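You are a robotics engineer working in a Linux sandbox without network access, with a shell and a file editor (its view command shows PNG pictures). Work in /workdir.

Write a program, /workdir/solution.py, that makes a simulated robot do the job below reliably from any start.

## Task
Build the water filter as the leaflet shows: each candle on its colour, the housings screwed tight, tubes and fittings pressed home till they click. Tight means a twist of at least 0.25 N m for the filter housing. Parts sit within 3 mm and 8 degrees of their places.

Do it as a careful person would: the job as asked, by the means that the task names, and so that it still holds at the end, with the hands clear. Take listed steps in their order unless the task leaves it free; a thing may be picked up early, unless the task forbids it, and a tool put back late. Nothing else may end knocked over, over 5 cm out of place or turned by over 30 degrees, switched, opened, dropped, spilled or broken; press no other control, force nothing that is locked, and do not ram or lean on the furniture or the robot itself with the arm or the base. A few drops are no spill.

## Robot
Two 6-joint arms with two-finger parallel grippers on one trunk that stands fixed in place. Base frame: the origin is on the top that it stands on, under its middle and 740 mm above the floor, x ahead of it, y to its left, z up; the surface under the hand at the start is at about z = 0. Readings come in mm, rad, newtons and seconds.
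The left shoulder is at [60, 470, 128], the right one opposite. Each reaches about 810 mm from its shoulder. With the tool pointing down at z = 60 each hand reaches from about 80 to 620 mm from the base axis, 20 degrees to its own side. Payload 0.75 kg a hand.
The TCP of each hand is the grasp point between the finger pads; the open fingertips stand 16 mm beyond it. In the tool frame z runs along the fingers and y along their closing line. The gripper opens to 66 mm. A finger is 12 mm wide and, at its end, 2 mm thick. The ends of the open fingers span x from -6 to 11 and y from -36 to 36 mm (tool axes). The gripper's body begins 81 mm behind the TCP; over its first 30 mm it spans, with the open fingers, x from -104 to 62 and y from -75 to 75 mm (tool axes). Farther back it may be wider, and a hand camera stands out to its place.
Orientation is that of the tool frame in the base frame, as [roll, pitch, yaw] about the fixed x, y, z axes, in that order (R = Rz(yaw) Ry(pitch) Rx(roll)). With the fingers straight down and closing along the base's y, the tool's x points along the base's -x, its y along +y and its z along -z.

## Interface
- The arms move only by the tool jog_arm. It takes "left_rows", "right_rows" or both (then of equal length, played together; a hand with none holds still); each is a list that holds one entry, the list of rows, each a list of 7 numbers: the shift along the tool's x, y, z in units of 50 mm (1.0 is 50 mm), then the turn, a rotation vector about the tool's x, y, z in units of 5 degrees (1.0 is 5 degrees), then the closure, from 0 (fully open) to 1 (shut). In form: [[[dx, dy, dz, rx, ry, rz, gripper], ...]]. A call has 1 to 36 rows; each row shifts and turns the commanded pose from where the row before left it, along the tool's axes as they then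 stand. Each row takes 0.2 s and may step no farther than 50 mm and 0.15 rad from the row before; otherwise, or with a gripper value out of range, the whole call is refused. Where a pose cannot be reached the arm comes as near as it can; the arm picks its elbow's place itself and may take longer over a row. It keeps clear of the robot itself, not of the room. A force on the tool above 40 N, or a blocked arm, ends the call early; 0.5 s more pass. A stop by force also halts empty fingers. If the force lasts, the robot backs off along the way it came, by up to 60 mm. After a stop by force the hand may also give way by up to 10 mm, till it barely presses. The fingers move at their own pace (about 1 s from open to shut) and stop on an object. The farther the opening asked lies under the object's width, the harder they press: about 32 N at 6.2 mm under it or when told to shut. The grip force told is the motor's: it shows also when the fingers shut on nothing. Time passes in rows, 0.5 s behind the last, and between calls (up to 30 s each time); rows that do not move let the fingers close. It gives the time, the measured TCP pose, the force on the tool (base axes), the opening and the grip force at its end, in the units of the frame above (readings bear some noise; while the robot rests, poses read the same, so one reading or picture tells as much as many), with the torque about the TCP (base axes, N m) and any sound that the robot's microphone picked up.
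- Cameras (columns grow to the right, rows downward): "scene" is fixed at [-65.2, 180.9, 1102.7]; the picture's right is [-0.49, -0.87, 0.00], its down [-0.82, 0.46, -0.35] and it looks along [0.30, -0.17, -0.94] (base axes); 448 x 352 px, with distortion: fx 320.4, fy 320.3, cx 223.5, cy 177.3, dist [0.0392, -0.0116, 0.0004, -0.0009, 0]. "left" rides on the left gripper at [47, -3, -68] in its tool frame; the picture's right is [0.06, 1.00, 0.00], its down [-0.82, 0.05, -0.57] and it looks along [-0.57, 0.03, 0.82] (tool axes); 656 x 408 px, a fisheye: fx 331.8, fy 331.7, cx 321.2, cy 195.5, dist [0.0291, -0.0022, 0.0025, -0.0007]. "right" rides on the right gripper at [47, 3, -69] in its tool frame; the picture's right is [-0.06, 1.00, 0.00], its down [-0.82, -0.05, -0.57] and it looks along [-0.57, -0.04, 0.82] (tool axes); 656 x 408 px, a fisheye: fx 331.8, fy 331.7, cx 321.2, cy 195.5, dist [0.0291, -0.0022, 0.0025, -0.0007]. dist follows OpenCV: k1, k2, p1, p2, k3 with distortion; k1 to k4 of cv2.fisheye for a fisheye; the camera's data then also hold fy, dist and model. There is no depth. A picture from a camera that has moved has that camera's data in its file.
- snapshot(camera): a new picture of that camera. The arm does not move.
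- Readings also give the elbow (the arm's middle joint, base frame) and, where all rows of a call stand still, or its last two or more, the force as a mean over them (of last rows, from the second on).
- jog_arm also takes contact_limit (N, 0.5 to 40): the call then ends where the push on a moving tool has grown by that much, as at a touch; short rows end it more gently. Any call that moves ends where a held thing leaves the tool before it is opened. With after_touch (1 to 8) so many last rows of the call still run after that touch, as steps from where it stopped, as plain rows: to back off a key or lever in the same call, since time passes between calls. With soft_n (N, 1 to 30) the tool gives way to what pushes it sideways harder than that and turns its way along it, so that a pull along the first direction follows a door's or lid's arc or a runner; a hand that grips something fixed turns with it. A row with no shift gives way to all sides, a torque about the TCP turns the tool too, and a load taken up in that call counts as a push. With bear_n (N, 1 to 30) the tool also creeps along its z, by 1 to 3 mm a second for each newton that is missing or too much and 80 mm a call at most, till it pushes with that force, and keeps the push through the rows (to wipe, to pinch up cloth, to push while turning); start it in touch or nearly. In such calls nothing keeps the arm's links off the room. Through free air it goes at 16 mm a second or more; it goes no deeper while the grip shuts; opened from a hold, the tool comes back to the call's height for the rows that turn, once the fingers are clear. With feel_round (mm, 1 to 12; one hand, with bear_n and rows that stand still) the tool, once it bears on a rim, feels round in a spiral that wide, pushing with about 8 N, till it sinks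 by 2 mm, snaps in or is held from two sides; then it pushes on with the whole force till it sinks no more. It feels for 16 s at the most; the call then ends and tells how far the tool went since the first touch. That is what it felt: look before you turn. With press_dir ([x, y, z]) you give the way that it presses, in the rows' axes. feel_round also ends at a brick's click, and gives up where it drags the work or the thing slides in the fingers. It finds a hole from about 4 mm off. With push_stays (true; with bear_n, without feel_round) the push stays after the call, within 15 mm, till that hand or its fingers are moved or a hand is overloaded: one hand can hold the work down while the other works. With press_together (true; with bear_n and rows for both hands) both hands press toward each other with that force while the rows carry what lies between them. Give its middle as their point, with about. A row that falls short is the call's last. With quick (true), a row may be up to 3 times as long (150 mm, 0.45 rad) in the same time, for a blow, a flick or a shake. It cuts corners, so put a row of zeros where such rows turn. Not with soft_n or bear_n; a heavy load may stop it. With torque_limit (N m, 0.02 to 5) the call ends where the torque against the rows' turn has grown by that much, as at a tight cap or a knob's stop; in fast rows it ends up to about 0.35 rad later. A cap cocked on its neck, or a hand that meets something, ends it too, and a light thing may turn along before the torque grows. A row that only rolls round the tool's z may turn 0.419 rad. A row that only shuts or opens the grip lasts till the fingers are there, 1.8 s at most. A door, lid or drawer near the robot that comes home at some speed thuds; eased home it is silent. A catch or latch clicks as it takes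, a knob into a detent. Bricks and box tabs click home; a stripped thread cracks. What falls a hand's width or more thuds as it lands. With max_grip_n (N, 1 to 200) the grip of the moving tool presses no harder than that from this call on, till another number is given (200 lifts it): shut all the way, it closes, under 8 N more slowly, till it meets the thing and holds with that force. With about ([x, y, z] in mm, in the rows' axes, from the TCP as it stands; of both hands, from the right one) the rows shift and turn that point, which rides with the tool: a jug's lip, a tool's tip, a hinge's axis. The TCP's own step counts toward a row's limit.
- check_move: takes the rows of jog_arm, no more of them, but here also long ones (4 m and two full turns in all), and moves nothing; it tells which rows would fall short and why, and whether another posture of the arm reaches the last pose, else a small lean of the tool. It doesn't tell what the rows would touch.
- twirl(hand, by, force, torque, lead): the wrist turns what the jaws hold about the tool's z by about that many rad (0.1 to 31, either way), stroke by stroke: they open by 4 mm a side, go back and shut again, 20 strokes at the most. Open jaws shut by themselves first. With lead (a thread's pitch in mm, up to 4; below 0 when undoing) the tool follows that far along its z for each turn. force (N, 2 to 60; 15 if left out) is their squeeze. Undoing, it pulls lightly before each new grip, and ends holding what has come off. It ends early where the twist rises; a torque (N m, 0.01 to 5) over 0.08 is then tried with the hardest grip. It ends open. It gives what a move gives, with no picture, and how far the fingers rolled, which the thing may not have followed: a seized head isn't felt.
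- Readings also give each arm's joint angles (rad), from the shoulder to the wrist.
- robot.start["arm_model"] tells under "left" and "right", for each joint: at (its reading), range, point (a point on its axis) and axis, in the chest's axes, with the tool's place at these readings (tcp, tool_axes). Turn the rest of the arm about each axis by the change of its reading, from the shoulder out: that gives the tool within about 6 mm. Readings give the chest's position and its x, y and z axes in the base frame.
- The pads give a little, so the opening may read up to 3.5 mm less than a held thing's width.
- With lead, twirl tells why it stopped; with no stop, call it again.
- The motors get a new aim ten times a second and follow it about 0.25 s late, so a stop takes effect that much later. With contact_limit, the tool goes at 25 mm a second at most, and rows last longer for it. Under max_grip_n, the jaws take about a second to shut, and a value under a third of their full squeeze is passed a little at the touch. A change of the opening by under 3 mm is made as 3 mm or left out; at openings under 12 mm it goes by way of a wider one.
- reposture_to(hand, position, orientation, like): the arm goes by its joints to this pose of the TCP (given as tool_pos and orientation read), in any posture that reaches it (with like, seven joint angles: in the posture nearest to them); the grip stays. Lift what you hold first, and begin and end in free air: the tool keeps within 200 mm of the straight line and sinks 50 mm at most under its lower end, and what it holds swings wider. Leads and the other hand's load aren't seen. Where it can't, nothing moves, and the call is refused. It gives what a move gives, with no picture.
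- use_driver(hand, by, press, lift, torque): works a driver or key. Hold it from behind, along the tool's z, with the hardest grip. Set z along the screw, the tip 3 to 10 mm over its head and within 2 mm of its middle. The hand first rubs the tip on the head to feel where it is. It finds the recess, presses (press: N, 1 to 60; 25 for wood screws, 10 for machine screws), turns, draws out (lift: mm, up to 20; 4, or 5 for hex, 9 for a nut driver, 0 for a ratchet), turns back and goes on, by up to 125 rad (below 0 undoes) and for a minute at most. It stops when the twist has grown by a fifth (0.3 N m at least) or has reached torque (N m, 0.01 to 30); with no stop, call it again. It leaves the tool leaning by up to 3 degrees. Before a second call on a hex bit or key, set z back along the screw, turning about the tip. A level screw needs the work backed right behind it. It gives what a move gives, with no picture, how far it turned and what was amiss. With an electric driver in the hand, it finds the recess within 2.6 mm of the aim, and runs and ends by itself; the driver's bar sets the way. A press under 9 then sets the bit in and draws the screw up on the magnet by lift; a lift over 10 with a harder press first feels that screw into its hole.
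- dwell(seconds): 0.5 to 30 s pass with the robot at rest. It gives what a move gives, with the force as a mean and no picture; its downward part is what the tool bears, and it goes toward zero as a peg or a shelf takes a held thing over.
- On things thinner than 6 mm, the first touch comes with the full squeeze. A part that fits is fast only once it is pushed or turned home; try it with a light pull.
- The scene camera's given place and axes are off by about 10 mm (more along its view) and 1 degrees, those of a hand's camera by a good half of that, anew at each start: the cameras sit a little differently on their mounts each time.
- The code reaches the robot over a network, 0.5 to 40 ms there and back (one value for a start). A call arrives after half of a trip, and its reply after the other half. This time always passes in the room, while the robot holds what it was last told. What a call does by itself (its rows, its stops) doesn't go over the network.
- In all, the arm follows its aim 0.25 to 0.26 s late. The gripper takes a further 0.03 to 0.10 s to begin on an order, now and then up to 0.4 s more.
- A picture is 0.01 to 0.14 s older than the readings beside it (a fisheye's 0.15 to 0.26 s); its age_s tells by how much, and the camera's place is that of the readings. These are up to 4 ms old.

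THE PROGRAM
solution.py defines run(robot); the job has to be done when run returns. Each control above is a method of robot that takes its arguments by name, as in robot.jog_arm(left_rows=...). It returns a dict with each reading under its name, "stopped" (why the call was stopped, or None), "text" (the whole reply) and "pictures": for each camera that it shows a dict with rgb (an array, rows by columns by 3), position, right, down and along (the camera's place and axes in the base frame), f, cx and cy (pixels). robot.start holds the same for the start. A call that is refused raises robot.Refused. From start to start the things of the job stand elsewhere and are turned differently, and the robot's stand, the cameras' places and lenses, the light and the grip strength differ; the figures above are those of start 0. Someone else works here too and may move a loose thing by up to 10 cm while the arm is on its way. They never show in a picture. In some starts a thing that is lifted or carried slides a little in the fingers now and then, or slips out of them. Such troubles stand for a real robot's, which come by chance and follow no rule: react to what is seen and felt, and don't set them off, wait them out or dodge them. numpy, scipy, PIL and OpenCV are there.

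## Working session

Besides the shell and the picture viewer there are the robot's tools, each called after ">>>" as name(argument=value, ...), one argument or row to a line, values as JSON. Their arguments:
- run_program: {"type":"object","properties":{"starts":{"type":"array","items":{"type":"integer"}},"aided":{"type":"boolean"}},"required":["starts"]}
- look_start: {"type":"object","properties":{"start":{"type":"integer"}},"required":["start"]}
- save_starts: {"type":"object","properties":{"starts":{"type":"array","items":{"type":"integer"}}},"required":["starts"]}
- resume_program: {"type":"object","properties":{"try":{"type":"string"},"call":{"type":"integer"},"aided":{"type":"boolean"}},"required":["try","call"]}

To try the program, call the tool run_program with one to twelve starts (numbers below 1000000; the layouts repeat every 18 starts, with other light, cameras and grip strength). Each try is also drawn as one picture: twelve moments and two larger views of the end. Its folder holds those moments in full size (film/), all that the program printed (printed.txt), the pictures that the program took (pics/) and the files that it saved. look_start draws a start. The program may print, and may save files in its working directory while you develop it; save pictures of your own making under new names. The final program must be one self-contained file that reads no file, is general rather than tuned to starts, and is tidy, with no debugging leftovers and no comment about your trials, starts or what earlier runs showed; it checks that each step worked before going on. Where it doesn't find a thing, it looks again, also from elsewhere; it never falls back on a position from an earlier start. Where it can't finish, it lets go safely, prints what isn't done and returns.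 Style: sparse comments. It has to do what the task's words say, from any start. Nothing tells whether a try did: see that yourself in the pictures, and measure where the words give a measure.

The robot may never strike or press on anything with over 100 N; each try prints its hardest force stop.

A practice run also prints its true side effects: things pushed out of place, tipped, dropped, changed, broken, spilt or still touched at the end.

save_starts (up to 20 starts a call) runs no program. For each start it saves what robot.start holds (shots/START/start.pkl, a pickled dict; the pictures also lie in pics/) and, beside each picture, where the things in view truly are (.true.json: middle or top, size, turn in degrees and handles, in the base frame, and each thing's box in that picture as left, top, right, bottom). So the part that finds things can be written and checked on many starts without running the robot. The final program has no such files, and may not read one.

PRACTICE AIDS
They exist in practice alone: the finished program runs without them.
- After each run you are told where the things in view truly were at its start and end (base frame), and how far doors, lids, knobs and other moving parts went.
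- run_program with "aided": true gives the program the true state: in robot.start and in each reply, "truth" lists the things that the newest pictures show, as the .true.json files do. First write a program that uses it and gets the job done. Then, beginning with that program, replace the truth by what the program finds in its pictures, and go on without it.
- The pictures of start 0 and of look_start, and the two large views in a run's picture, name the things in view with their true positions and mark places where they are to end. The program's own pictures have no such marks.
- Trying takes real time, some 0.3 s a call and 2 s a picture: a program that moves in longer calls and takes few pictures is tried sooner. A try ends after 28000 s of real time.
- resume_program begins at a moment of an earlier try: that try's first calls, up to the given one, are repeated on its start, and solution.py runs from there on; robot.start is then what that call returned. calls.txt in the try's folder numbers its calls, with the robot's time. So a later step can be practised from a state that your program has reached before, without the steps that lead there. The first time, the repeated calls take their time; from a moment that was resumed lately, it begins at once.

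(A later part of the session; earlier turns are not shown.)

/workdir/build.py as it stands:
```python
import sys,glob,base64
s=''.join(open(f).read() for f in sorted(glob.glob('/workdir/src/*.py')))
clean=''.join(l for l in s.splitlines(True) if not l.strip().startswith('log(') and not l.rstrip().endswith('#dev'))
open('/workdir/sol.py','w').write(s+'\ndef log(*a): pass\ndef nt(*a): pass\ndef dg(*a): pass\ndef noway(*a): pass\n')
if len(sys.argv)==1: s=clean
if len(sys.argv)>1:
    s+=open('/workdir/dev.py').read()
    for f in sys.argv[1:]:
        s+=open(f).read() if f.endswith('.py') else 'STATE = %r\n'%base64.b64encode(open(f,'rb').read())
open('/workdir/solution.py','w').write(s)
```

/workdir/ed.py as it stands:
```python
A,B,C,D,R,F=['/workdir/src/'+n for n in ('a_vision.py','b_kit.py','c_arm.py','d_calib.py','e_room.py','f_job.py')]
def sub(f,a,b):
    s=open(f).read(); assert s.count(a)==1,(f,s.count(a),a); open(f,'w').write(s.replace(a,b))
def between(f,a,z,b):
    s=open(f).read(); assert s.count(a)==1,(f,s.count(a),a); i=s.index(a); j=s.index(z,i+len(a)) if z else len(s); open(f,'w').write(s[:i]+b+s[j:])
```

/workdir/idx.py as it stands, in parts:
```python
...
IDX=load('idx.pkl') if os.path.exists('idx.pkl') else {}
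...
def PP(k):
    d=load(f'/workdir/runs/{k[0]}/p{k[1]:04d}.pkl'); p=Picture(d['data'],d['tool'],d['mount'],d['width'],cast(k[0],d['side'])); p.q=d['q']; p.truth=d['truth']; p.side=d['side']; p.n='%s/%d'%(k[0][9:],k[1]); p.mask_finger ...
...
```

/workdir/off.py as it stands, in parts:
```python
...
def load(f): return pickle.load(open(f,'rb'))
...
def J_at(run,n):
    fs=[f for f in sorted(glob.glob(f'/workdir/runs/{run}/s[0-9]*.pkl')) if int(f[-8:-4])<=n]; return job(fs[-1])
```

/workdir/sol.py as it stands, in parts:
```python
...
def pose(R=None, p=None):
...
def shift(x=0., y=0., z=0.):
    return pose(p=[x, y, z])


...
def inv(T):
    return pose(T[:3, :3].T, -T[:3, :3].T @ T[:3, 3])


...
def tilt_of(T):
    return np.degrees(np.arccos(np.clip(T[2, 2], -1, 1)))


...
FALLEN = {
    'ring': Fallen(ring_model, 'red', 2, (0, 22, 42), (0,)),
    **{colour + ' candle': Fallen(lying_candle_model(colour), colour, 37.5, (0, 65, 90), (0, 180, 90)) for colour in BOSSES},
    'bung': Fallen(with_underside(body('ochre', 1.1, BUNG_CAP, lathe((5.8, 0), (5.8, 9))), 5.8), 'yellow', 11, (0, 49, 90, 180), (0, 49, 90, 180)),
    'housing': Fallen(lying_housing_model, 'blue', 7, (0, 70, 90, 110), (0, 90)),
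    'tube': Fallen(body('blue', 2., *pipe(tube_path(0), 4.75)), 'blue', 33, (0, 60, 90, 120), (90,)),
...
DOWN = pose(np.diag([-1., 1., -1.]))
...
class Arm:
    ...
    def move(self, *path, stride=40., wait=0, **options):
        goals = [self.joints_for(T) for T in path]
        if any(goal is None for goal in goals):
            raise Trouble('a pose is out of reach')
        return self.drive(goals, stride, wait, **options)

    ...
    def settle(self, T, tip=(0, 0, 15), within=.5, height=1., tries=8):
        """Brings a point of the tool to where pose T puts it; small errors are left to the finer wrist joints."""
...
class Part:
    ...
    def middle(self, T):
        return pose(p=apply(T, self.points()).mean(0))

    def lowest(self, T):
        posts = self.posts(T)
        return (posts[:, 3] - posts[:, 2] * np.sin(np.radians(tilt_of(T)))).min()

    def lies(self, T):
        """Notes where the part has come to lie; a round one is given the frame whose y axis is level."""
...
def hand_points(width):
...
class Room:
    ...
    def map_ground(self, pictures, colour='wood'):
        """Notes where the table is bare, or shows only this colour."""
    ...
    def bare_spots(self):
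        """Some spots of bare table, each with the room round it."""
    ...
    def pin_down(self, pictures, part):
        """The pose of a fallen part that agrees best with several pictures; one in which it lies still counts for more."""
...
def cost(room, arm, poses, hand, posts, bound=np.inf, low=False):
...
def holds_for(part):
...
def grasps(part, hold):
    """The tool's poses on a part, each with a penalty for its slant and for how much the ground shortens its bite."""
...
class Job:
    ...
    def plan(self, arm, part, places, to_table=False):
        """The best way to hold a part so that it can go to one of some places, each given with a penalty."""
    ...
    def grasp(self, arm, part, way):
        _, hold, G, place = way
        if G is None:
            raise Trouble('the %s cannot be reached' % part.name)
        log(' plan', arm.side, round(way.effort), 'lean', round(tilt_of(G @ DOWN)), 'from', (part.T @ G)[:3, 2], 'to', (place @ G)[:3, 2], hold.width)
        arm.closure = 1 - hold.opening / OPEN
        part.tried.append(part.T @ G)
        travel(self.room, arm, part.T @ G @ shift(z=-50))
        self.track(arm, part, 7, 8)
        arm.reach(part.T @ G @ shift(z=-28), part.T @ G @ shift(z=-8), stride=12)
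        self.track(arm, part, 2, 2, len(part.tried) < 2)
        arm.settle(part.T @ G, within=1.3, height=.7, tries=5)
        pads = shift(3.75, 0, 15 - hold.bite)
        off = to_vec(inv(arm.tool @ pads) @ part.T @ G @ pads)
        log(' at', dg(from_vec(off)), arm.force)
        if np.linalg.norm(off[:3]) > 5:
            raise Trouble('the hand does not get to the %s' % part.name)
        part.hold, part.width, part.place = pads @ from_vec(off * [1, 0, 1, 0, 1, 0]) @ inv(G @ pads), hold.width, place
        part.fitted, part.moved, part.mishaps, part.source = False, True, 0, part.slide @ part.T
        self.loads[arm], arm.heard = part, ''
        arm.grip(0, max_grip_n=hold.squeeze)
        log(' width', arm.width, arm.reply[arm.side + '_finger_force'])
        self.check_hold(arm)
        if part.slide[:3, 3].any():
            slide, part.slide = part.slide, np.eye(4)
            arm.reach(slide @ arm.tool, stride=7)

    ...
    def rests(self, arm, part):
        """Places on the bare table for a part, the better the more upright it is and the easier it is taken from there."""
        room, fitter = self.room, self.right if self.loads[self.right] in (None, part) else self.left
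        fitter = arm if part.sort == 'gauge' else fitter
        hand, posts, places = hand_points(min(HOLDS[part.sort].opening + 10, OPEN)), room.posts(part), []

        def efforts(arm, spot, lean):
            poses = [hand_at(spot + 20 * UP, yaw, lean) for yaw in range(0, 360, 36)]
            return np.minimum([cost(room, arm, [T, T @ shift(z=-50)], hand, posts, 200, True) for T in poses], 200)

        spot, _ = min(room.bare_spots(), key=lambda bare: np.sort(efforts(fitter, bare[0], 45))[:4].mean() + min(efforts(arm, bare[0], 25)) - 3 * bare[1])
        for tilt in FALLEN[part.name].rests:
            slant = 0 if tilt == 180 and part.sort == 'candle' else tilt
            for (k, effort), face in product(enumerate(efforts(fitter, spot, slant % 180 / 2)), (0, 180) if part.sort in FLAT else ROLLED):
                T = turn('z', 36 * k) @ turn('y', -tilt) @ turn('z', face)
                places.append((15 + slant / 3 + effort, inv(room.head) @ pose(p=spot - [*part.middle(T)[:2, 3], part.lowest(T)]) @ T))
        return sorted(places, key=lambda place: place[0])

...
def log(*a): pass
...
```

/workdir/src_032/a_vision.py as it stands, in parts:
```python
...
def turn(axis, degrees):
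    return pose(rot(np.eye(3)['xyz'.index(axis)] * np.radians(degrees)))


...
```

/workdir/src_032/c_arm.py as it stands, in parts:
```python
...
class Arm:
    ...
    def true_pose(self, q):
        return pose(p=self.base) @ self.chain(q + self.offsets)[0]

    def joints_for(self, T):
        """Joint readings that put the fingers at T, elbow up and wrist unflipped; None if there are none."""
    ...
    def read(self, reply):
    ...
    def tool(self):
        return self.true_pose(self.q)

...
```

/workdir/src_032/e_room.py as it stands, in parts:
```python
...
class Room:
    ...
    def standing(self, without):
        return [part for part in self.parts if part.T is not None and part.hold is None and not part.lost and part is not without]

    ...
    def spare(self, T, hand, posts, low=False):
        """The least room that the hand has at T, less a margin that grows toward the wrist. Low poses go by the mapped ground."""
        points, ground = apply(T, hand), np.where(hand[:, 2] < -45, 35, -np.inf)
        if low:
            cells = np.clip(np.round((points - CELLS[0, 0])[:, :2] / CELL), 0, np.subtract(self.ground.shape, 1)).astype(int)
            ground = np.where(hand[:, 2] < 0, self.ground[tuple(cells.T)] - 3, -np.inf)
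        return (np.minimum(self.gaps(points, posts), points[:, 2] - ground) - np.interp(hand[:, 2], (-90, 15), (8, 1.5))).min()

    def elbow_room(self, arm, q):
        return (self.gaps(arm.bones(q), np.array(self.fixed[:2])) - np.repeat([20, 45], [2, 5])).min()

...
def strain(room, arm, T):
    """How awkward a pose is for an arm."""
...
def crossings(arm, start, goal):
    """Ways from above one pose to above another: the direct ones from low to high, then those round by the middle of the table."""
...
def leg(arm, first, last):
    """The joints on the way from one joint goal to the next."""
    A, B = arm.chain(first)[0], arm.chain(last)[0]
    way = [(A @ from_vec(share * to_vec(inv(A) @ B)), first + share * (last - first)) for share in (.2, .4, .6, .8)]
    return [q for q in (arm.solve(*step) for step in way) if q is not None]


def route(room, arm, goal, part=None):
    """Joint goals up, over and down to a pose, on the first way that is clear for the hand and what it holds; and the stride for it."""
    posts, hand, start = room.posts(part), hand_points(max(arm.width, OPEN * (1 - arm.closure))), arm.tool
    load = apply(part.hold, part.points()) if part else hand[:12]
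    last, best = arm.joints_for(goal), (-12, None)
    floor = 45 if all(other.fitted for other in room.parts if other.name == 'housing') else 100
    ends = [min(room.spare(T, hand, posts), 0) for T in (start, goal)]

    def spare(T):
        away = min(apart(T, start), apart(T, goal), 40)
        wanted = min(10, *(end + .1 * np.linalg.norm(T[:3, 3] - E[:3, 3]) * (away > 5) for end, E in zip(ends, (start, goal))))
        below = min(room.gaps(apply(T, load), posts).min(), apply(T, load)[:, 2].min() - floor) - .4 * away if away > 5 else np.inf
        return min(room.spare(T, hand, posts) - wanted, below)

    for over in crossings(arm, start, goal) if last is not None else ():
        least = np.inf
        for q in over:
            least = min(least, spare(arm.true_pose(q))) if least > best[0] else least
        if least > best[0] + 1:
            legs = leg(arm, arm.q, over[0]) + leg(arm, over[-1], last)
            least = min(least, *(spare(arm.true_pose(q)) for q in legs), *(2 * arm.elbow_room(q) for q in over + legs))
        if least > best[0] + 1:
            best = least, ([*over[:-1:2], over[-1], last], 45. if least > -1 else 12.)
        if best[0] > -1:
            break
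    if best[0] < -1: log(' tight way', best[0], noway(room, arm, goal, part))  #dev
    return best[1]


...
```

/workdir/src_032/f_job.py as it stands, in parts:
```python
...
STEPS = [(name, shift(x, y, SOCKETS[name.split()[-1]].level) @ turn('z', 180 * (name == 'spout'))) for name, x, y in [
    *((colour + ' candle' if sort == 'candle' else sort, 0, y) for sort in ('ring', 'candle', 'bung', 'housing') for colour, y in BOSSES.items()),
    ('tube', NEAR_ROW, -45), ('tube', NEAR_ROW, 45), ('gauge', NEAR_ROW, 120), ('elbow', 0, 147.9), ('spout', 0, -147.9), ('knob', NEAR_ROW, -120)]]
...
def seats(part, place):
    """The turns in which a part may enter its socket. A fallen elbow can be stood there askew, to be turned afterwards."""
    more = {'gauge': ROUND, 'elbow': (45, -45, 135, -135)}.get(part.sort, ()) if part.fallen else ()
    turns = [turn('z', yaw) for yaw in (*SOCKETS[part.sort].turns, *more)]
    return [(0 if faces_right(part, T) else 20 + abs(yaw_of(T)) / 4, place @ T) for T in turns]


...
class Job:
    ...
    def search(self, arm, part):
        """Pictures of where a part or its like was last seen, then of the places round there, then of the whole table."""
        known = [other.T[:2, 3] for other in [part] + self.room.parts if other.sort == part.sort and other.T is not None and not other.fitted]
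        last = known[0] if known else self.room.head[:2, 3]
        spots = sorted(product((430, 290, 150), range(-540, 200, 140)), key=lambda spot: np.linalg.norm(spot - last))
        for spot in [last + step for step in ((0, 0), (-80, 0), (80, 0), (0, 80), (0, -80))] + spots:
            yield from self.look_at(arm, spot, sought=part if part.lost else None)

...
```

```bash
cd /workdir && cat sh.py crop.py; sed -n '/===== slide/,/===== bung 414/p' runs/032_start87/log.txt | grep -E "track|at \[|width|plan|=====" | cut -c1-120; python3 sh.py 3 87/334 87/341 87/347 87/380 87/417 87/423; python3 - <<'E'
from idx import *
for n in (323,334,341,347,350,380,385,388,417,420,423,432):
    print(n,[(t['centre'],t['tilt']) for t in IDX['032_start87',n]['truth'] if 'bung' in t['name']])
E
```

```text
from idx import *
import sys
def pic(a):
    s,n=a.split('/'); return PP((sorted(glob.glob('runs/*_start'+s))[-1][5:],int(n)))
if __name__=='__main__': mont([show(pic(a)) for a in sys.argv[2:]],int(sys.argv[1]),'v/a.png')
from idx import *
import sys
ims=[]
for a in sys.argv[2:]:
    s,n=a.split('/'); p=PP((s if '_' in s else '027_start'+s,int(n))); im=show(p)[0:260,178:478]; im=cv2.resize(im,None,fx=1.1,fy=1.1,interpolation=cv2.INTER_CUBIC); cv2.putText(im,a,(3,14),0,.5,(0,255,255),1); ims.append(im)
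mont(ims,int(sys.argv[1]),'v/a.png')
===== slide 320
 plan right 6 lean 15 from [-0.13 -0.23 -0.97] to [-0.18 -0.18 -0.97] 22.5
 track 331 [ 0.4  -0.52 -0.49 -0.01  0.01  0.  ] 69 69
 track 334 [-0.05  0.37 -0.07 -0.04 -0.01  0.  ] 69 70
 at [ 0.1   0.41 -0.27  0.5  -0.4  -0.12] [-5.1  2.3  0.5]
 width 22.4 33.0
===== bung 338 362.1
 plan right 19 lean 0 from [ 0.  0. -1.] to [ 0.  0. -1.] 22.5
 track 347 [-0.19 -1.47 -0.14 -0.    0.   -0.  ] 66 70
 track 350 [ 0.03  0.22 -0.54 -0.03  0.01 -0.  ] 68 70
 at [-0.79 -0.44  0.63 -0.3  -0.4   0.35] [ 6.2 -1.5 -1. ]
 width 22.4 33.0
===== bung 377 415.1
 plan right 6 lean 15 from [-0.13 -0.22 -0.97] to [-0.18 -0.18 -0.97] 22.5
 track 385 [ 0.64  1.15 -0.37 -0.01  0.01 -0.  ] 69 69
 track 388 [-0.07  0.2   0.12 -0.05 -0.01  0.  ] 70 70
 at [ 0.03 -0.9  -0.26  0.18 -0.01 -0.36] [1.6 0.5 3.8]
 width 22.4 32.4
===== bung 414 452.0
323 [([173.0, -570.0, 14.0], 0), ([231.0, -565.0, 14.0], 0), ([288.0, -560.0, 14.0], 0)]
334 [([173.0, -570.0, 14.0], 0), ([231.0, -565.0, 14.0], 0), ([288.0, -560.0, 14.0], 0)]
341 [([212.0, -567.0, 14.0], 0), ([270.0, -562.0, 14.0], 0), ([328.0, -558.0, 14.0], 0)]
347 [([212.0, -567.0, 14.0], 0), ([270.0, -562.0, 14.0], 0), ([328.0, -558.0, 14.0], 0)]
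350 [([212.0, -567.0, 14.0], 0), ([270.0, -562.0, 14.0], 0), ([328.0, -558.0, 14.0], 0)]
380 [([306.0, -91.0, 120.0], 0), ([266.0, -562.0, 14.0], 0), ([324.0, -558.0, 14.0], 0)]
385 [([306.0, -91.0, 120.0], 0), ([266.0, -562.0, 14.0], 0), ([324.0, -558.0, 14.0], 0)]
388 [([306.0, -91.0, 120.0], 0), ([266.0, -562.0, 14.0], 0), ([324.0, -558.0, 14.0], 0)]
417 [([306.0, -91.0, 120.0], 0), ([314.0, -180.0, 120.0], 1), ([359.0, -556.0, 14.0], 147)]
420 [([306.0, -91.0, 120.0], 0), ([314.0, -180.0, 120.0], 1), ([359.0, -556.0, 14.0], 147)]
423 [([306.0, -91.0, 120.0], 0), ([314.0, -180.0, 120.0], 1), ([359.0, -556.0, 14.0], 147)]
432 [([306.0, -91.0, 120.0], 0), ([314.0, -180.0, 120.0], 1), ([356.0, -558.0, 9.0], 179)]
```

View /workdir/v/a.png

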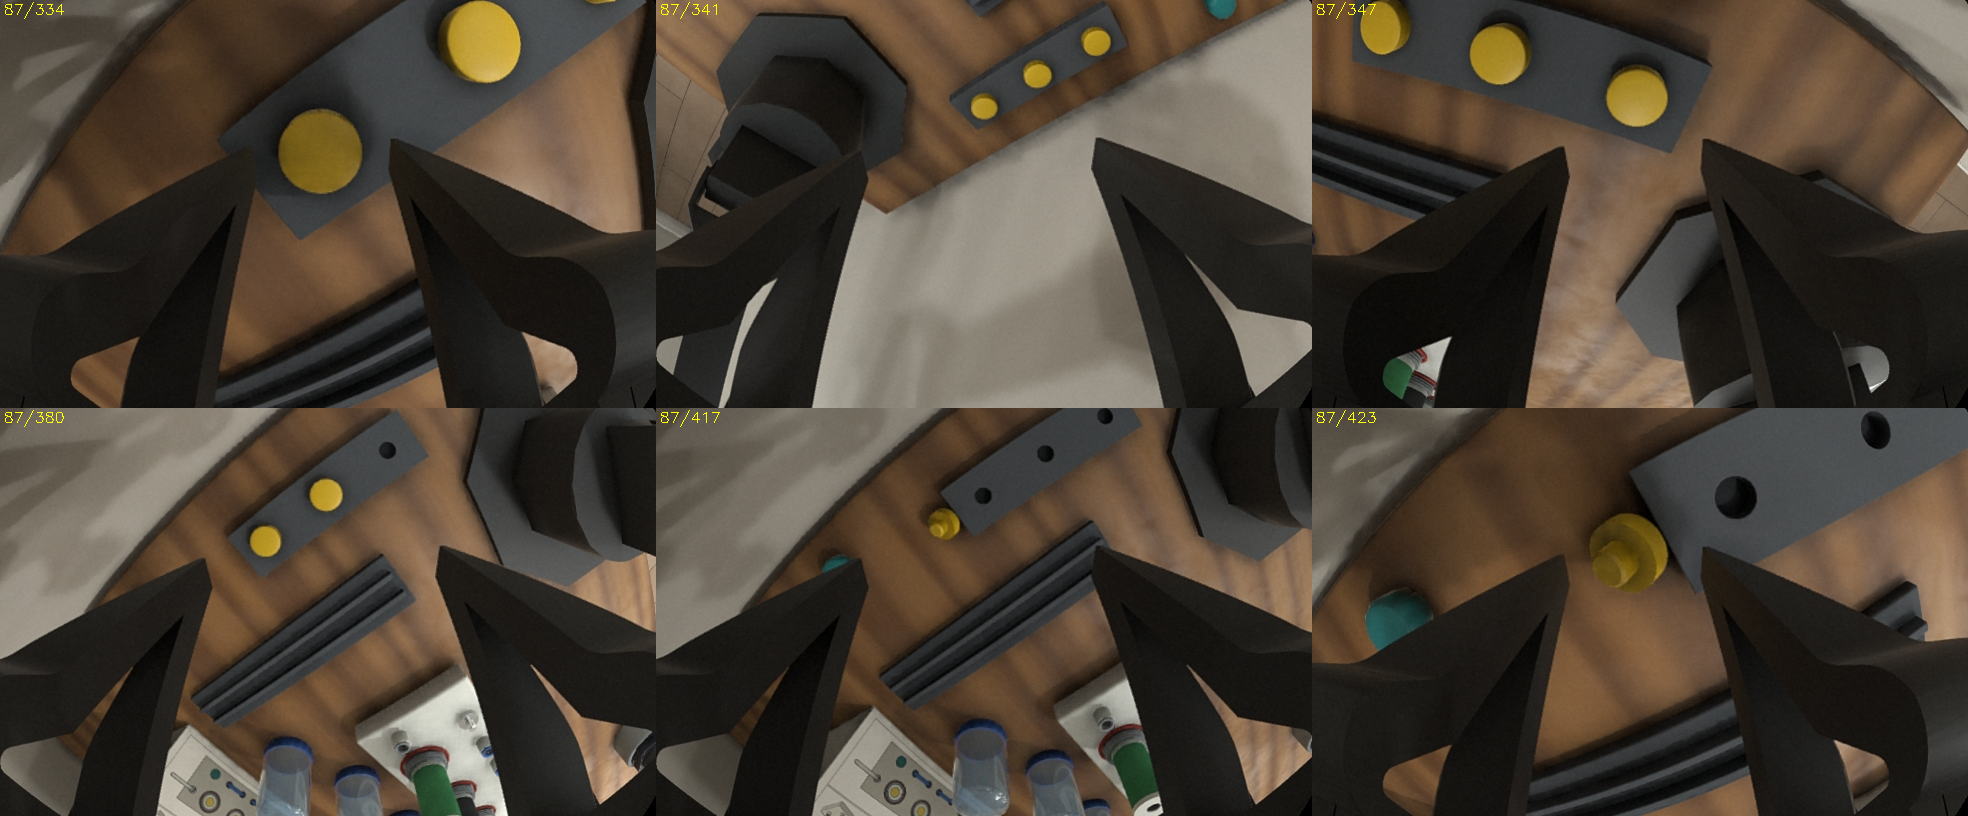

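```bash
cd /workdir && sed -n '/===== bung 377/,/===== bung 414/p' runs/032_start87/log.txt | cut -c1-140 | head -12; python3 - <<'E'
import pickle,numpy as np
C=pickle.load(open('runs/032_start87/calls.pkl','rb'))
for n,a,b,kw,r in C:
    if 350<=n<=358 or 388<=n<=394: print(n,a,b,len(list(kw.values())[0][0]),r['right_tool_pos'],r['right_force'],r['right_torque'],r['right_gripper_width'])
E
python3 - <<'E'
from idx import *
import re
# how far do the other bungs move when one is lifted
for d in sorted(glob.glob('runs/03[02]_start*')+glob.glob('runs/028_start*')):
    run=d[5:]; L=open(d+'/log.txt').read(); ns=[int(re.search(r' track (\d+)',s)[1]) for s in L.split('===== bung')[1:]]
    P=[max((t['centre'] for t in IDX[run,n]['truth'] if 'bung' in t['name'] and t['centre'][2]<30),default=[0,0,0]) for n in ns]
    print(run[-2:],np.diff(np.array(P)[:,:2],axis=0).astype(int).tolist(),end=' | ')
E
```

```text
===== bung 377 415.1
   #381 t=420 check_move  ['every row is in reach']
   #382 t=420 check_move  ['every row is in reach']
 plan right 6 lean 15 from [-0.13 -0.22 -0.97] to [-0.18 -0.18 -0.97] 22.5
 track 385 [ 0.64  1.15 -0.37 -0.01  0.01 -0.  ] 69 69
 track 388 [-0.07  0.2   0.12 -0.05 -0.01  0.  ] 70 70
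 at [ 0.03 -0.9  -0.26  0.18 -0.01 -0.36] [1.6 0.5 3.8]
 width 22.4 32.4
 hand 395 [-0.6  -0.11 -0.97  0.01 -0.36  0.  ] 41 44
 spare -1.2
 head [ 0.52 -0.81 -0.23 -0.08 -0.11  0.02] 142 173
 over 399 [ 0.66 -0.22 11.06  0.22  0.21 -0.09] TRUE [314.0, -182.0] z[122.0, 139.0] tilt 1 yaw -96.0
351 drive settle 1 [210.5, -566.9, 32.7] [0.2, -0.4, 3.2] [-0.02, 0.07, 0.06] 38.1
352 drive settle 1 [210.1, -566.6, 29.9] [0.9, -0.6, 2.8] [0.06, 0.11, 0.09] 38.1
353 drive settle 1 [210.1, -567.8, 31.9] [6.2, -1.5, -1.0] [-0.06, -0.03, -0.08] 38.1
354 grip grasp 2 [210.0, -568.3, 32.2] [4.2, -4.2, 0.5] [0.07, 0.04, 0.06] 22.4
355 drive move 5 [207.0, -564.7, 63.0] [0.2, 0.2, -4.3] [-0.11, -0.02, -0.06] 22.4
356 drive follow 20 [307.7, -87.8, 157.1] [-5.3, -8.7, -3.9] [0.03, -0.04, 0.1] 22.4
357 drive move 1 [305.1, -84.9, 152.6] [7.9, 10.4, 1.1] [-0.1, -0.03, 0.15] 22.4
358 look _dlook 1 [305.0, -84.9, 152.5] [7.9, 9.4, 0.7] [-0.11, -0.01, 0.07] 22.4
389 drive settle 1 [268.0, -554.9, 29.6] [1.6, 0.5, 3.8] [0.08, 0.08, 0.02] 38.1
390 grip grasp 2 [268.0, -555.8, 28.2] [3.7, 0.3, 2.7] [-0.01, 0.09, 0.04] 22.4
391 drive move 5 [268.0, -554.5, 61.6] [-0.4, 0.4, -5.8] [-0.01, -0.08, -0.03] 22.4
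392 drive follow 14 [312.3, -173.5, 155.3] [-7.0, -8.2, -3.4] [0.02, -0.13, 0.11] 22.4
393 drive move 1 [317.0, -171.9, 153.4] [-6.2, -5.7, -1.9] [-0.09, 0.0, -0.07] 22.4
394 look _dlook 1 [317.1, -171.6, 153.3] [-5.7, -5.2, -0.7] [-0.12, 0.03, -0.03] 22.4
37 [[0, 0], [-1, -1]] | 38 [[-3, -5], [0, -2]] | Traceback (most recent call last):
  File "<stdin>", line 5, in <module>
TypeError: 'NoneType' object is not subscriptable
```

```bash
cd /workdir && cat > t10.py <<'E'
from idx import *
import sol,time
Arm.may_go=lambda a,T:True
run='032_start87'; J=J_at(run,495); R=J.room; part=[p for p in R.parts if p.name=='bung' and not p.done][0]; part.T=None; part.slide=np.eye(4)
ps=[PP((run,n)) for n in (486,489,492,495)]
f=R.pin_down(ps,part); R.map_ground(ps,'yellow'); part.lies(f.T); a=J.right
rs=J.rests(a,part); print([(round(e),round(tilt_of(T))) for e,T in rs[::25]],(R.head@rs[0][1])[:3,3])
posts=R.posts(part)
for hold in holds_for(part):
    best={}
    for G,e in grasps(part,hold):
        A=part.T@G; c=cost(R,a,[A,A@shift(z=-50),A,shift(z=33)@A],hand_points(hold.opening),posts,400,True); k=round(tilt_of(G@DOWN))
        if e+c<best.get(k,(1e9,))[0]: best[k]=(e+c,e,c,G)
    for k,(t,e,c,G) in best.items():
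        o={}
        for pen,pl in rs:
            B=R.head@pl@G
            if B[2,2]<-.6:
                cc=cost(R,a,[B,B@shift(z=-40),shift(z=35)@B],hand_points(32),posts,400,True); kk=round(tilt_of(pl)); o[kk]=min(o.get(kk,(1e9,)),(round(min(pen+cc,999)),round(pen),round(tilt_of(B@DOWN))))
        print(k,round(e),round(c),o)
E
OMP_NUM_THREADS=1 python3 t10.py; grep -h -A1 -E "relay" runs/031*/log.txt | grep -E "lean 1[2-8]" | cut -c1-100 | head -20; grep -h -E " lay " runs/031*/log.txt | awk '{print int($NF+.5)}' | sort -n | uniq -c
```

```text
[(18, 0), (18, 0), (20, 0), (23, 0), (33, 49), (40, 49), (58, 90), (78, 180), (79, 180), (81, 180), (215, 0), (231, 49), (231, 49), (245, 90), (245, 90), (245, 90)] [152.  60.   0.]
130 17 112 {90: (659, 245, 52), 180: (130, 78, 50)}
140 16 4 {180: (81, 78, 40)}
160 16 0 {180: (78, 78, 20)}
180 16 2 {180: (81, 78, 0)}
 plan right 41 lean 130 from [ 0.09 -0.64 -0.77] to [ 0.59 -0.48 -0.64] 36.5
 plan right 366 lean 140 from [-0.27 -0.58 -0.77] to [ 0.23  0.6  -0.77] 22.5
 plan right 97 lean 180 from [ 0. -0. -1.] to [-0. -0. -1.] 22.5
 plan right 76 lean 130 from [ 0.75  0.16 -0.64] to [-0.35  0.59 -0.73] 22.5
 plan right 77 lean 120 from [-0.49  0.08 -0.87] to [-0.13  0.48 -0.87] 22.5
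 plan right 323 lean 160 from [-0.33  0.09 -0.94] to [-0.33 -0.09 -0.94] 22.5
 plan right 39 lean 140 from [ 0.24  0.73 -0.64] to [-0.51  0.4  -0.77] 36.5
 plan right 71 lean 120 from [ 0.44 -0.23 -0.87] to [ 0.12 -0.48 -0.87] 58.5
 plan right 94 lean 15 from [-0.26  0.   -0.97] to [-0.18 -0.18 -0.97] 22.5
 plan right 77 lean 140 from [ 0.1  -0.64 -0.77] to [ 0.58 -0.5  -0.64] 22.5
 plan right 95 lean 180 from [ 0.03  0.06 -1.  ] to [-0. -0. -1.] 22.5
 plan right 78 lean 140 from [-0.64  0.01 -0.77] to [ 0.45 -0.65 -0.61] 22.5
 plan right 78 lean 140 from [-0.6  -0.05 -0.8 ] to [ 0.45 -0.65 -0.61] 22.5
 plan right 95 lean 120 from [ 0.46  0.19 -0.87] to [-0.11  0.49 -0.87] 9
 plan right 72 lean 120 from [-0.54  0.18 -0.82] to [-0.41  0.29 -0.87] 22.5
 plan right 120 lean 140 from [ 0.57 -0.3  -0.77] to [-0.25  0.72 -0.64] 22.5
 plan right 119 lean 130 from [ 0.41 -0.65 -0.64] to [-0.21  0.61 -0.77] 22.5
 plan right 81 lean 120 from [ 0.38  0.43 -0.82] to [-0.41  0.29 -0.87] 22.5
 plan left 70 lean 120 from [-0.21 -0.45 -0.87] to [-0.4  -0.31 -0.87] 30
 plan right 176 lean 180 from [ 0.  0. -1.] to [-0. -0. -1.] 22.5
     11 0
      4 49
      2 58
     57 90
      7 180
```

```bash
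cd /workdir && python3 - <<'E'
from ed import *
sub(F,"""        spot, _ = min(room.bare_spots(), key=lambda bare: np.sort(efforts(fitter, bare[0], 45))[:4].mean() + min(efforts(arm, bare[0], 25)) - 3 * bare[1])
        for tilt in FALLEN[part.name].rests:
""","""        spots = sorted(room.bare_spots(), key=lambda bare: np.sort(efforts(fitter, bare[0], 45))[:4].mean() + min(efforts(arm, bare[0], 25)) - 3 * bare[1])
        for (rank, (spot, _)), tilt in product(enumerate(spots[:1 + 2 * part.relays]), FALLEN[part.name].rests):
""")
sub(F,"""                places.append((15 + slant / 3 + effort, inv(room.head) @ pose(p=spot - [*part.middle(T)[:2, 3], part.lowest(T)]) @ T))
""","""                T = pose(p=spot - [*part.middle(T)[:2, 3], part.lowest(T)]) @ T
                places.append((15 + 5 * rank + slant / 3 + 60 * part.relays * (slant == 180) + effort, inv(room.head) @ T))
""")
sub(F,"""        arm.settle(part.T @ G, within=1.3, height=.7, tries=5)
""","""        if not (part.fallen and arm.move(part.T @ G, stride=2.5, contact_limit=25)):
            arm.settle(part.T @ G, within=1.3, height=.7, tries=5)
""")
E
python3 build.py exp.py; cat > t10.py <<'E'
from idx import *
import sol,time
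Arm.may_go=lambda a,T:True
run='032_start87'; J=J_at(run,495); R=J.room; part=[p for p in R.parts if p.name=='bung' and not p.done][0]; part.T=None; part.slide=np.eye(4)
ps=[PP((run,n)) for n in (486,489,492,495)]
f=R.pin_down(ps,part); R.map_ground(ps,'yellow'); part.lies(f.T); a=J.right
print([(s[:2],round(r)) for s,r in R.bare_spots()])
for part.relays in (0,1,2,3):
    t=time.time(); w=J.plan(a,part,J.rests(a,part),True); print(round(w.effort),tilt_of(w.G@DOWN),(R.head@w.place)[:3,3],tilt_of(w.place),time.time()-t)
E
OMP_NUM_THREADS=1 python3 t10.py
```

```text
[(array([152.,  60.]), 60), (array([152., 140.]), 59), (array([448.,   4.]), 57), (array([152., -36.]), 56), (array([ 200., -480.]), 46), (array([232.,  36.]), 46), (array([340.,  32.]), 41)]
94 160.0 [152.  60.  17.] 180.0 2.1882684230804443
154 160.0 [152.  60.  17.] 180.0 4.181607484817505
214 160.0 [152.  60.  17.] 180.0 5.018056392669678
274 160.0 [152.  60.  17.] 180.0 6.444451808929443
```

```bash
cd /workdir && cat > t11.py <<'E'
exec(open('t10.py').read().split('print([(s')[0])
part.relays=3; rs=J.rests(a,part); posts=R.posts(part); hold=holds_for(part)[0]; o={}
for G,e in grasps(part,hold):
    A=part.T@G; c=cost(R,a,[A,A@shift(z=-50),A,shift(z=33)@A],hand_points(hold.opening),posts,400,True)
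    for pen,pl in rs:
        B=R.head@pl@G
        if B[2,2]<-.6 and tilt_of(pl)<100:
            cc=cost(R,a,[B,B@shift(z=-40),shift(z=35)@B],hand_points(32),posts,400,True)
            k=(round(tilt_of(G@DOWN)),round(G[2,0]),round(np.degrees(np.arctan2(A[1,2],A[0,2])))); o[k]=min(o.get(k,(1e9,)),(round(min(pen+cc,999)),round(pen),round(min(c,999))))
print(sorted((k,v) for k,v in o.items() if k[0]==140))
E
OMP_NUM_THREADS=1 python3 t11.py
```

```text
[((140, -1, -178), (250, 245, 143)), ((140, -1, -160), (250, 245, 999)), ((140, -1, -142), (250, 245, 999)), ((140, -1, -124), (250, 245, 999)), ((140, -1, -106), (250, 245, 999)), ((140, -1, -88), (255, 245, 999)), ((140, -1, -70), (255, 250, 999)), ((140, -1, 2), (250, 245, 999)), ((140, -1, 20), (250, 245, 999)), ((140, -1, 38), (250, 245, 981)), ((140, -1, 56), (250, 245, 405)), ((140, -1, 74), (250, 245, 999)), ((140, -1, 92), (255, 245, 999)), ((140, -1, 110), (255, 250, 200)), ((140, 1, -178), (346, 198, 12)), ((140, 1, -160), (346, 198, 999)), ((140, 1, -142), (346, 198, 999)), ((140, 1, -124), (346, 198, 999)), ((140, 1, -106), (346, 198, 999)), ((140, 1, -88), (349, 270, 999)), ((140, 1, -70), (411, 270, 999)), ((140, 1, 2), (346, 198, 637)), ((140, 1, 20), (346, 198, 882)), ((140, 1, 38), (346, 198, 999)), ((140, 1, 56), (346, 198, 999)), ((140, 1, 74), (346, 198, 999)), ((140, 1, 92), (349, 270, 999)), ((140, 1, 110), (411, 270, 6))]
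```

```bash
cd /workdir && python3 - <<'E'
from ed import *
sub(F,"places.append((15 + 5 * rank + slant / 3 + 60 * part.relays * (slant == 180) + effort, inv(room.head) @ T))",
"""penalty = 15 + 5 * rank + slant / 3 + 60 * part.relays * (slant == 180) + min(effort, 40 + effort / 20)
                places.append((penalty, inv(room.head) @ T))""")
E
python3 build.py exp.py; OMP_NUM_THREADS=1 python3 t10.py; cat > t12.py <<'E'
from idx import *
for s,n in ((86,898),(91,869),(92,873),(92,897)):
    run='032_start%d'%s; J=J_at(run,n); R=J.room; side,q,w,goal,pt,posts=load(f'runs/{run}/w{n:04d}.pkl'); a=getattr(J,side); a.q=q; a.width=w; hand=hand_points(w)
    print(s,a.tool[:3,2:].T.ravel(),q,'\n',goal[:3,2:].T.ravel(),a.joints_for(goal),'ends',[round(R.spare(T,hand,posts)) for T in (a.tool,goal)])
    for over in list(crossings(a,a.tool,goal))[4::3]:
        f=lambda qs:round(min(R.spare(a.true_pose(q),hand,posts) for q in qs))
        print('   ',len(over),a.true_pose(over[0])[:3,3].round(),a.true_pose(over[-1])[:3,3].round(),f(leg(a,a.q,over[0])),f(over),f(leg(a,over[-1],a.joints_for(goal))),round(min(a.elbow_room(q) for q in over)),end=';')
    print()
E
OMP_NUM_THREADS=1 python3 t12.py
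```

```text
[(array([152.,  60.]), 60), (array([152., 140.]), 59), (array([448.,   4.]), 57), (array([152., -36.]), 56), (array([ 200., -480.]), 46), (array([232.,  36.]), 46), (array([340.,  32.]), 41)]
94 160.0 [152.  60.  17.] 180.0 2.2346434593200684
154 160.0 [152.  60.  17.] 180.0 4.296923875808716
214 160.0 [152.  60.  17.] 180.0 5.421811819076538
259 140.0 [155.3   49.84  12.  ] 90.0 7.189589977264404
86 [  -0.36   -0.23   -0.9   395.49 -522.55   41.02] [-0.02  0.35  1.81 -0.32  1.39 -0.49] 
 [   0.42   -0.05   -0.91  241.22 -286.45   82.08] [ 1.1  -0.3   2.47 -0.62  0.92 -1.58] ends [14, 18]
    25 [ 395. -523.  120.] [ 241. -286.  120.] 14 -11 22 16;    17 [ 395. -523.  150.] [ 241. -286.  150.] 14 -7 24 5;    25 [ 395. -523.  210.] [ 241. -286.  210.] 15 7 29 -5;    17 [ 395. -523.  240.] [ 241. -286.  240.] 15 14 31 -7;    25 [ 395. -523.  300.] [ 241. -286.  300.] 12 11 31 -2;    18 [ 395. -523.  330.] [ 241. -286.  330.] 6 3 32 3;    27 [ 395. -523.  180.] [ 241. -286.  180.] 14 -6 26 -2;    26 [ 395. -523.  240.] [ 241. -286.  240.] 15 14 31 -7;    31 [ 395. -523.  180.] [ 241. -286.  180.] 14 4 26 -2;    34 [ 395. -523.  240.] [ 241. -286.  240.] 15 14 31 -7;
91 [  -0.21   -0.37   -0.91  401.48 -562.92   39.31] [-0.05  0.29  1.92 -0.41  1.13 -0.93] 
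 [   0.41   -0.11   -0.91  215.02 -293.24   82.37] [ 1.21 -0.31  2.48 -0.51  0.95 -1.41] ends [8, 16]
    28 [ 401. -563.  120.] [ 215. -293.  120.] 8 -10 18 14;    19 [ 401. -563.  150.] [ 215. -293.  150.] 8 -8 22 4;    26 [ 401. -563.  210.] [ 215. -293.  210.] 8 8 27 -4;    18 [ 401. -563.  240.] [ 215. -293.  240.] 8 8 27 -5;    28 [ 401. -563.  300.] [ 215. -293.  300.] 8 8 28 -4;    19 [ 401. -563.  330.] [ 215. -293.  330.] 8 8 28 2;    31 [ 401. -563.  180.] [ 215. -293.  180.] 8 -7 25 -4;    22 [ 401. -563.  240.] [ 215. -293.  240.] 8 8 27 -5;    31 [ 401. -563.  180.] [ 215. -293.  180.] 8 8 25 -4;    29 [ 401. -563.  240.] [ 215. -293.  240.] 8 8 27 -5;
92 [  -0.13   -0.41   -0.9   378.49 -535.36   41.84] [ 0.05  0.18  2.07 -0.46  1.15 -0.97] 
 [   0.41   -0.12   -0.91  227.52 -284.42   82.13] [ 1.18 -0.27  2.44 -0.53  1.04 -1.39] ends [36, 15]
    25 [ 378. -535.  120.] [ 228. -284.  120.] 36 -9 18 20;    17 [ 378. -535.  150.] [ 228. -284.  150.] 36 -9 21 8;    25 [ 378. -535.  210.] [ 228. -284.  210.] 36 4 27 -3;    17 [ 378. -535.  240.] [ 228. -284.  240.] 36 30 27 -5;    25 [ 378. -535.  300.] [ 228. -284.  300.] 36 36 27 -1;    17 [ 378. -535.  330.] [ 228. -284.  330.] 36 36 27 5;    28 [ 378. -535.  180.] [ 228. -284.  180.] 36 -6 25 1;    21 [ 378. -535.  240.] [ 228. -284.  240.] 36 29 27 -5;    28 [ 378. -535.  180.] [ 228. -284.  180.] 36 3 25 1;    27 [ 378. -535.  240.] [ 228. -284.  240.] 36 35 27 -5;
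92 [   0.41   -0.14   -0.9   197.62 -280.01  223.15] [ 1.32 -0.45  2.09 -0.45  1.58 -1.52] 
 [   0.    0.   -1.  280. -400.  260.] [ 0.31 -0.42  1.88  0.    1.73  0.29] ends [94, 53]
    20 [ 198. -280.  223.] [ 280. -400.  260.] 94 38 53 -7;    21 [ 198. -280.  223.] [ 280. -400.  260.] 94 44 53 -7;    20 [ 198. -280.  223.] [ 280. -400.  260.] 94 38 53 -7;    21 [ 198. -280.  240.] [ 280. -400.  260.] 96 50 53 -7;    20 [ 198. -280.  300.] [ 280. -400.  300.] 100 92 61 -4;    23 [ 198. -280.  360.] [ 280. -400.  360.] 105 125 72 11;    31 [ 198. -280.  223.] [ 280. -400.  260.] 94 35 53 -7;    31 [ 198. -280.  300.] [ 280. -400.  300.] 100 86 61 -4;    36 [ 198. -280.  223.] [ 280. -400.  260.] 94 40 53 -7;    38 [ 198. -280.  300.] [ 280. -400.  300.] 100 90 61 -4;
```

```bash
cd /workdir && python3 - <<'E'
from ed import *
sub(F,"60 * part.relays * (slant == 180)","200 * (slant == 180 and rank < part.relays)")
sub(F,"spots[:1 + 2 * part.relays]","spots[:1 + part.relays]")
sub(R,"""    ends = [min(room.spare(T, hand, posts), 0) for T in (start, goal)]
""","""    ends, cramped = [min(room.spare(T, hand, posts), 0) for T in (start, goal)], min(arm.elbow_room(arm.q) + 3, 0)
""")
sub(R,"2 * arm.elbow_room(q) for","2 * (arm.elbow_room(q) - cramped) for")
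E
python3 build.py exp.py; cat >> t10.py <<'E'
for k in range(5):
    part.relays=k; d=J.plan(a,part,seats(part,dict(STEPS)['bung'])); w=J.plan(a,part,J.rests(a,part),True); print(k,d.effort,round(w.effort),(R.head@w.place)[:3,3],tilt_of(w.place))
    if d.effort<60+50*k: break
    part.lies(R.head@w.place)
E
OMP_NUM_THREADS=1 python3 t10.py | tail -n +6
```

```text
0 inf 94 [152.  60.  17.] 180.0
1 inf 150 [152. 140.  17.] 179.99999914622634
2 inf 106 [152. -36.  17.] 180.0
3 inf 110 [ 200. -480.   17.] 180.0
4 inf 169 [155.3   49.84  12.  ] 90.0
```

```bash
cd /workdir && cat > t11.py <<'E'
exec(open('t10.py').read().split('print([(s')[0])
cv2.imwrite('v/a.png',cv2.resize(np.uint8(R.ground*8),None,fx=2,fy=2,interpolation=0))
hold=holds_for(part)[0]; posts=R.posts(part)[:1]; R.ground[:]=0; part.T=pose(p=[300,-100,0]-part.T[:3,3]*[1,1,0])@part.T; R.wall=R.leaflet=None
print(part.lowest(part.T))
for G,e in grasps(part,hold._replace(yaws=(0,))):
    A=part.T@G; o=[]
    for tl in (49,90):
      for face in (0,180):
        T=turn('y',-tl)@turn('z',face); T=pose(p=np.array([300,-100,0])-[*part.middle(T)[:2,3],part.lowest(T)])@T; B=T@G
        if B[2,2]<-.5: o.append((tl,round(tilt_of(B@DOWN)),round(B[2,3]),round(R.spare(B,hand_points(32),posts,True),1)))
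    print(round(tilt_of(G@DOWN)),round(G[2,0]),round(A[2,3]),round(R.spare(A,hand_points(38),posts,True),1),o)
E
OMP_NUM_THREADS=1 python3 t11.py
```

```text
0.522279270902392
130 -1 11 -7.6 [(90, 40, 24, np.float64(21.1))]
140 -1 13 12.9 [(90, 50, 22, np.float64(15.0))]
130 1 17 9.7 [(90, 40, 19, np.float64(18.6))]
140 1 18 15.4 [(90, 50, 17, np.float64(-2.4))]
160 0 16 19.8 []
160 0 18 21.1 []
180 0 18 25.6 []
```

View /workdir/v/a.png

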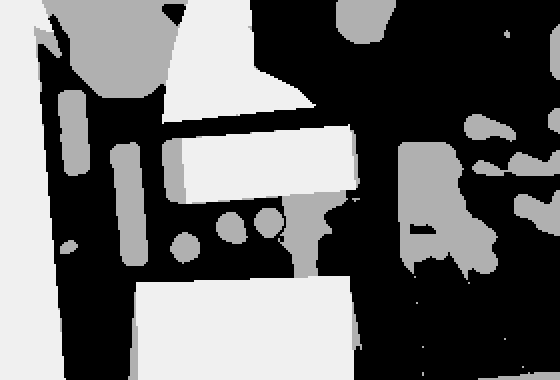

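```bash
cd /workdir && cat > t11.py <<'E'
exec(open('t10.py').read().split('print([(s')[0])
hold=holds_for(part)[0]; posts=R.posts(part)
for spot in ((152,60),(340,32)):
  part.T=pose(p=[*spot,0]-part.T[:3,3]*[1,1,0])@part.T
  for G,e in grasps(part,hold._replace(leans=(140,-140),yaws=range(0,360,36))):
    A=part.T@G; q=a.joints_for(A)
    if q is not None: print(round(G[2,0]),round(np.degrees(np.arctan2(A[1,2],A[0,2]))),round(R.spare(A,hand_points(38),posts,True)),[round(min(strain(R,a,T),999)) for T in (A,A@shift(z=-50),shift(z=33)@A)],q)
print(R.fixed,[(p.name,p.T[:2,3]) for p in R.standing(part) if p.T[1,3]>-60])
E
OMP_NUM_THREADS=1 python3 t11.py
```

```text
-1 164 3 [4, 5, 4] [1.14 0.84 1.11 0.73 1.35 1.15]
-1 128 -12 [2, 2, 2] [1.17 0.58 1.62 0.94 0.77 1.4 ]
-1 56 -19 [999, 10, 11] [ 1.53  0.47  1.82 -1.    0.38 -1.77]
1 56 -14 [999, 8, 8] [ 1.53  0.48  1.8  -0.95  0.39  1.31]
1 164 10 [5, 6, 6] [ 1.15  0.83  1.12  0.73  1.34 -1.98]
1 128 15 [3, 3, 3] [ 1.18  0.58  1.6   0.92  0.77 -1.72]
-1 128 -20 [4, 4, 4] [0.82 0.83 1.15 0.79 1.14 1.35]
-1 92 -12 [5, 4, 4] [0.9  0.6  1.59 0.92 0.54 1.7 ]
-1 20 -12 [3, 3, 3] [ 1.25  0.64  1.51 -0.86  0.68 -1.69]
-1 -16 -8 [6, 7, 6] [ 1.31  0.91  0.98 -0.7   1.3  -1.4 ]
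1 20 -11 [2, 2, 2] [ 1.24  0.64  1.49 -0.83  0.69  1.42]
1 -16 -4 [7, 7, 7] [ 1.3   0.91  0.98 -0.7   1.3   1.72]
1 128 -7 [5, 5, 5] [ 0.83  0.82  1.14  0.78  1.14 -1.77]
1 92 -9 [4, 3, 3] [ 0.91  0.6   1.57  0.89  0.55 -1.4 ]
[(0, 0, 55, 0, 100), (0, 0, 28, 0, 600), (np.float64(60.0), np.float64(-470.1), 60, 0, 150), (np.float64(60.0), np.float64(469.9), 60, 0, 150)] [('tube', array([311.02, 115.99])), ('tube', array([261.35, 113.4 ])), ('gauge', array([367.1 , 145.91])), ('elbow', array([404.36,  96.28])), ('spout', array([454.36,  97.06]))]
```

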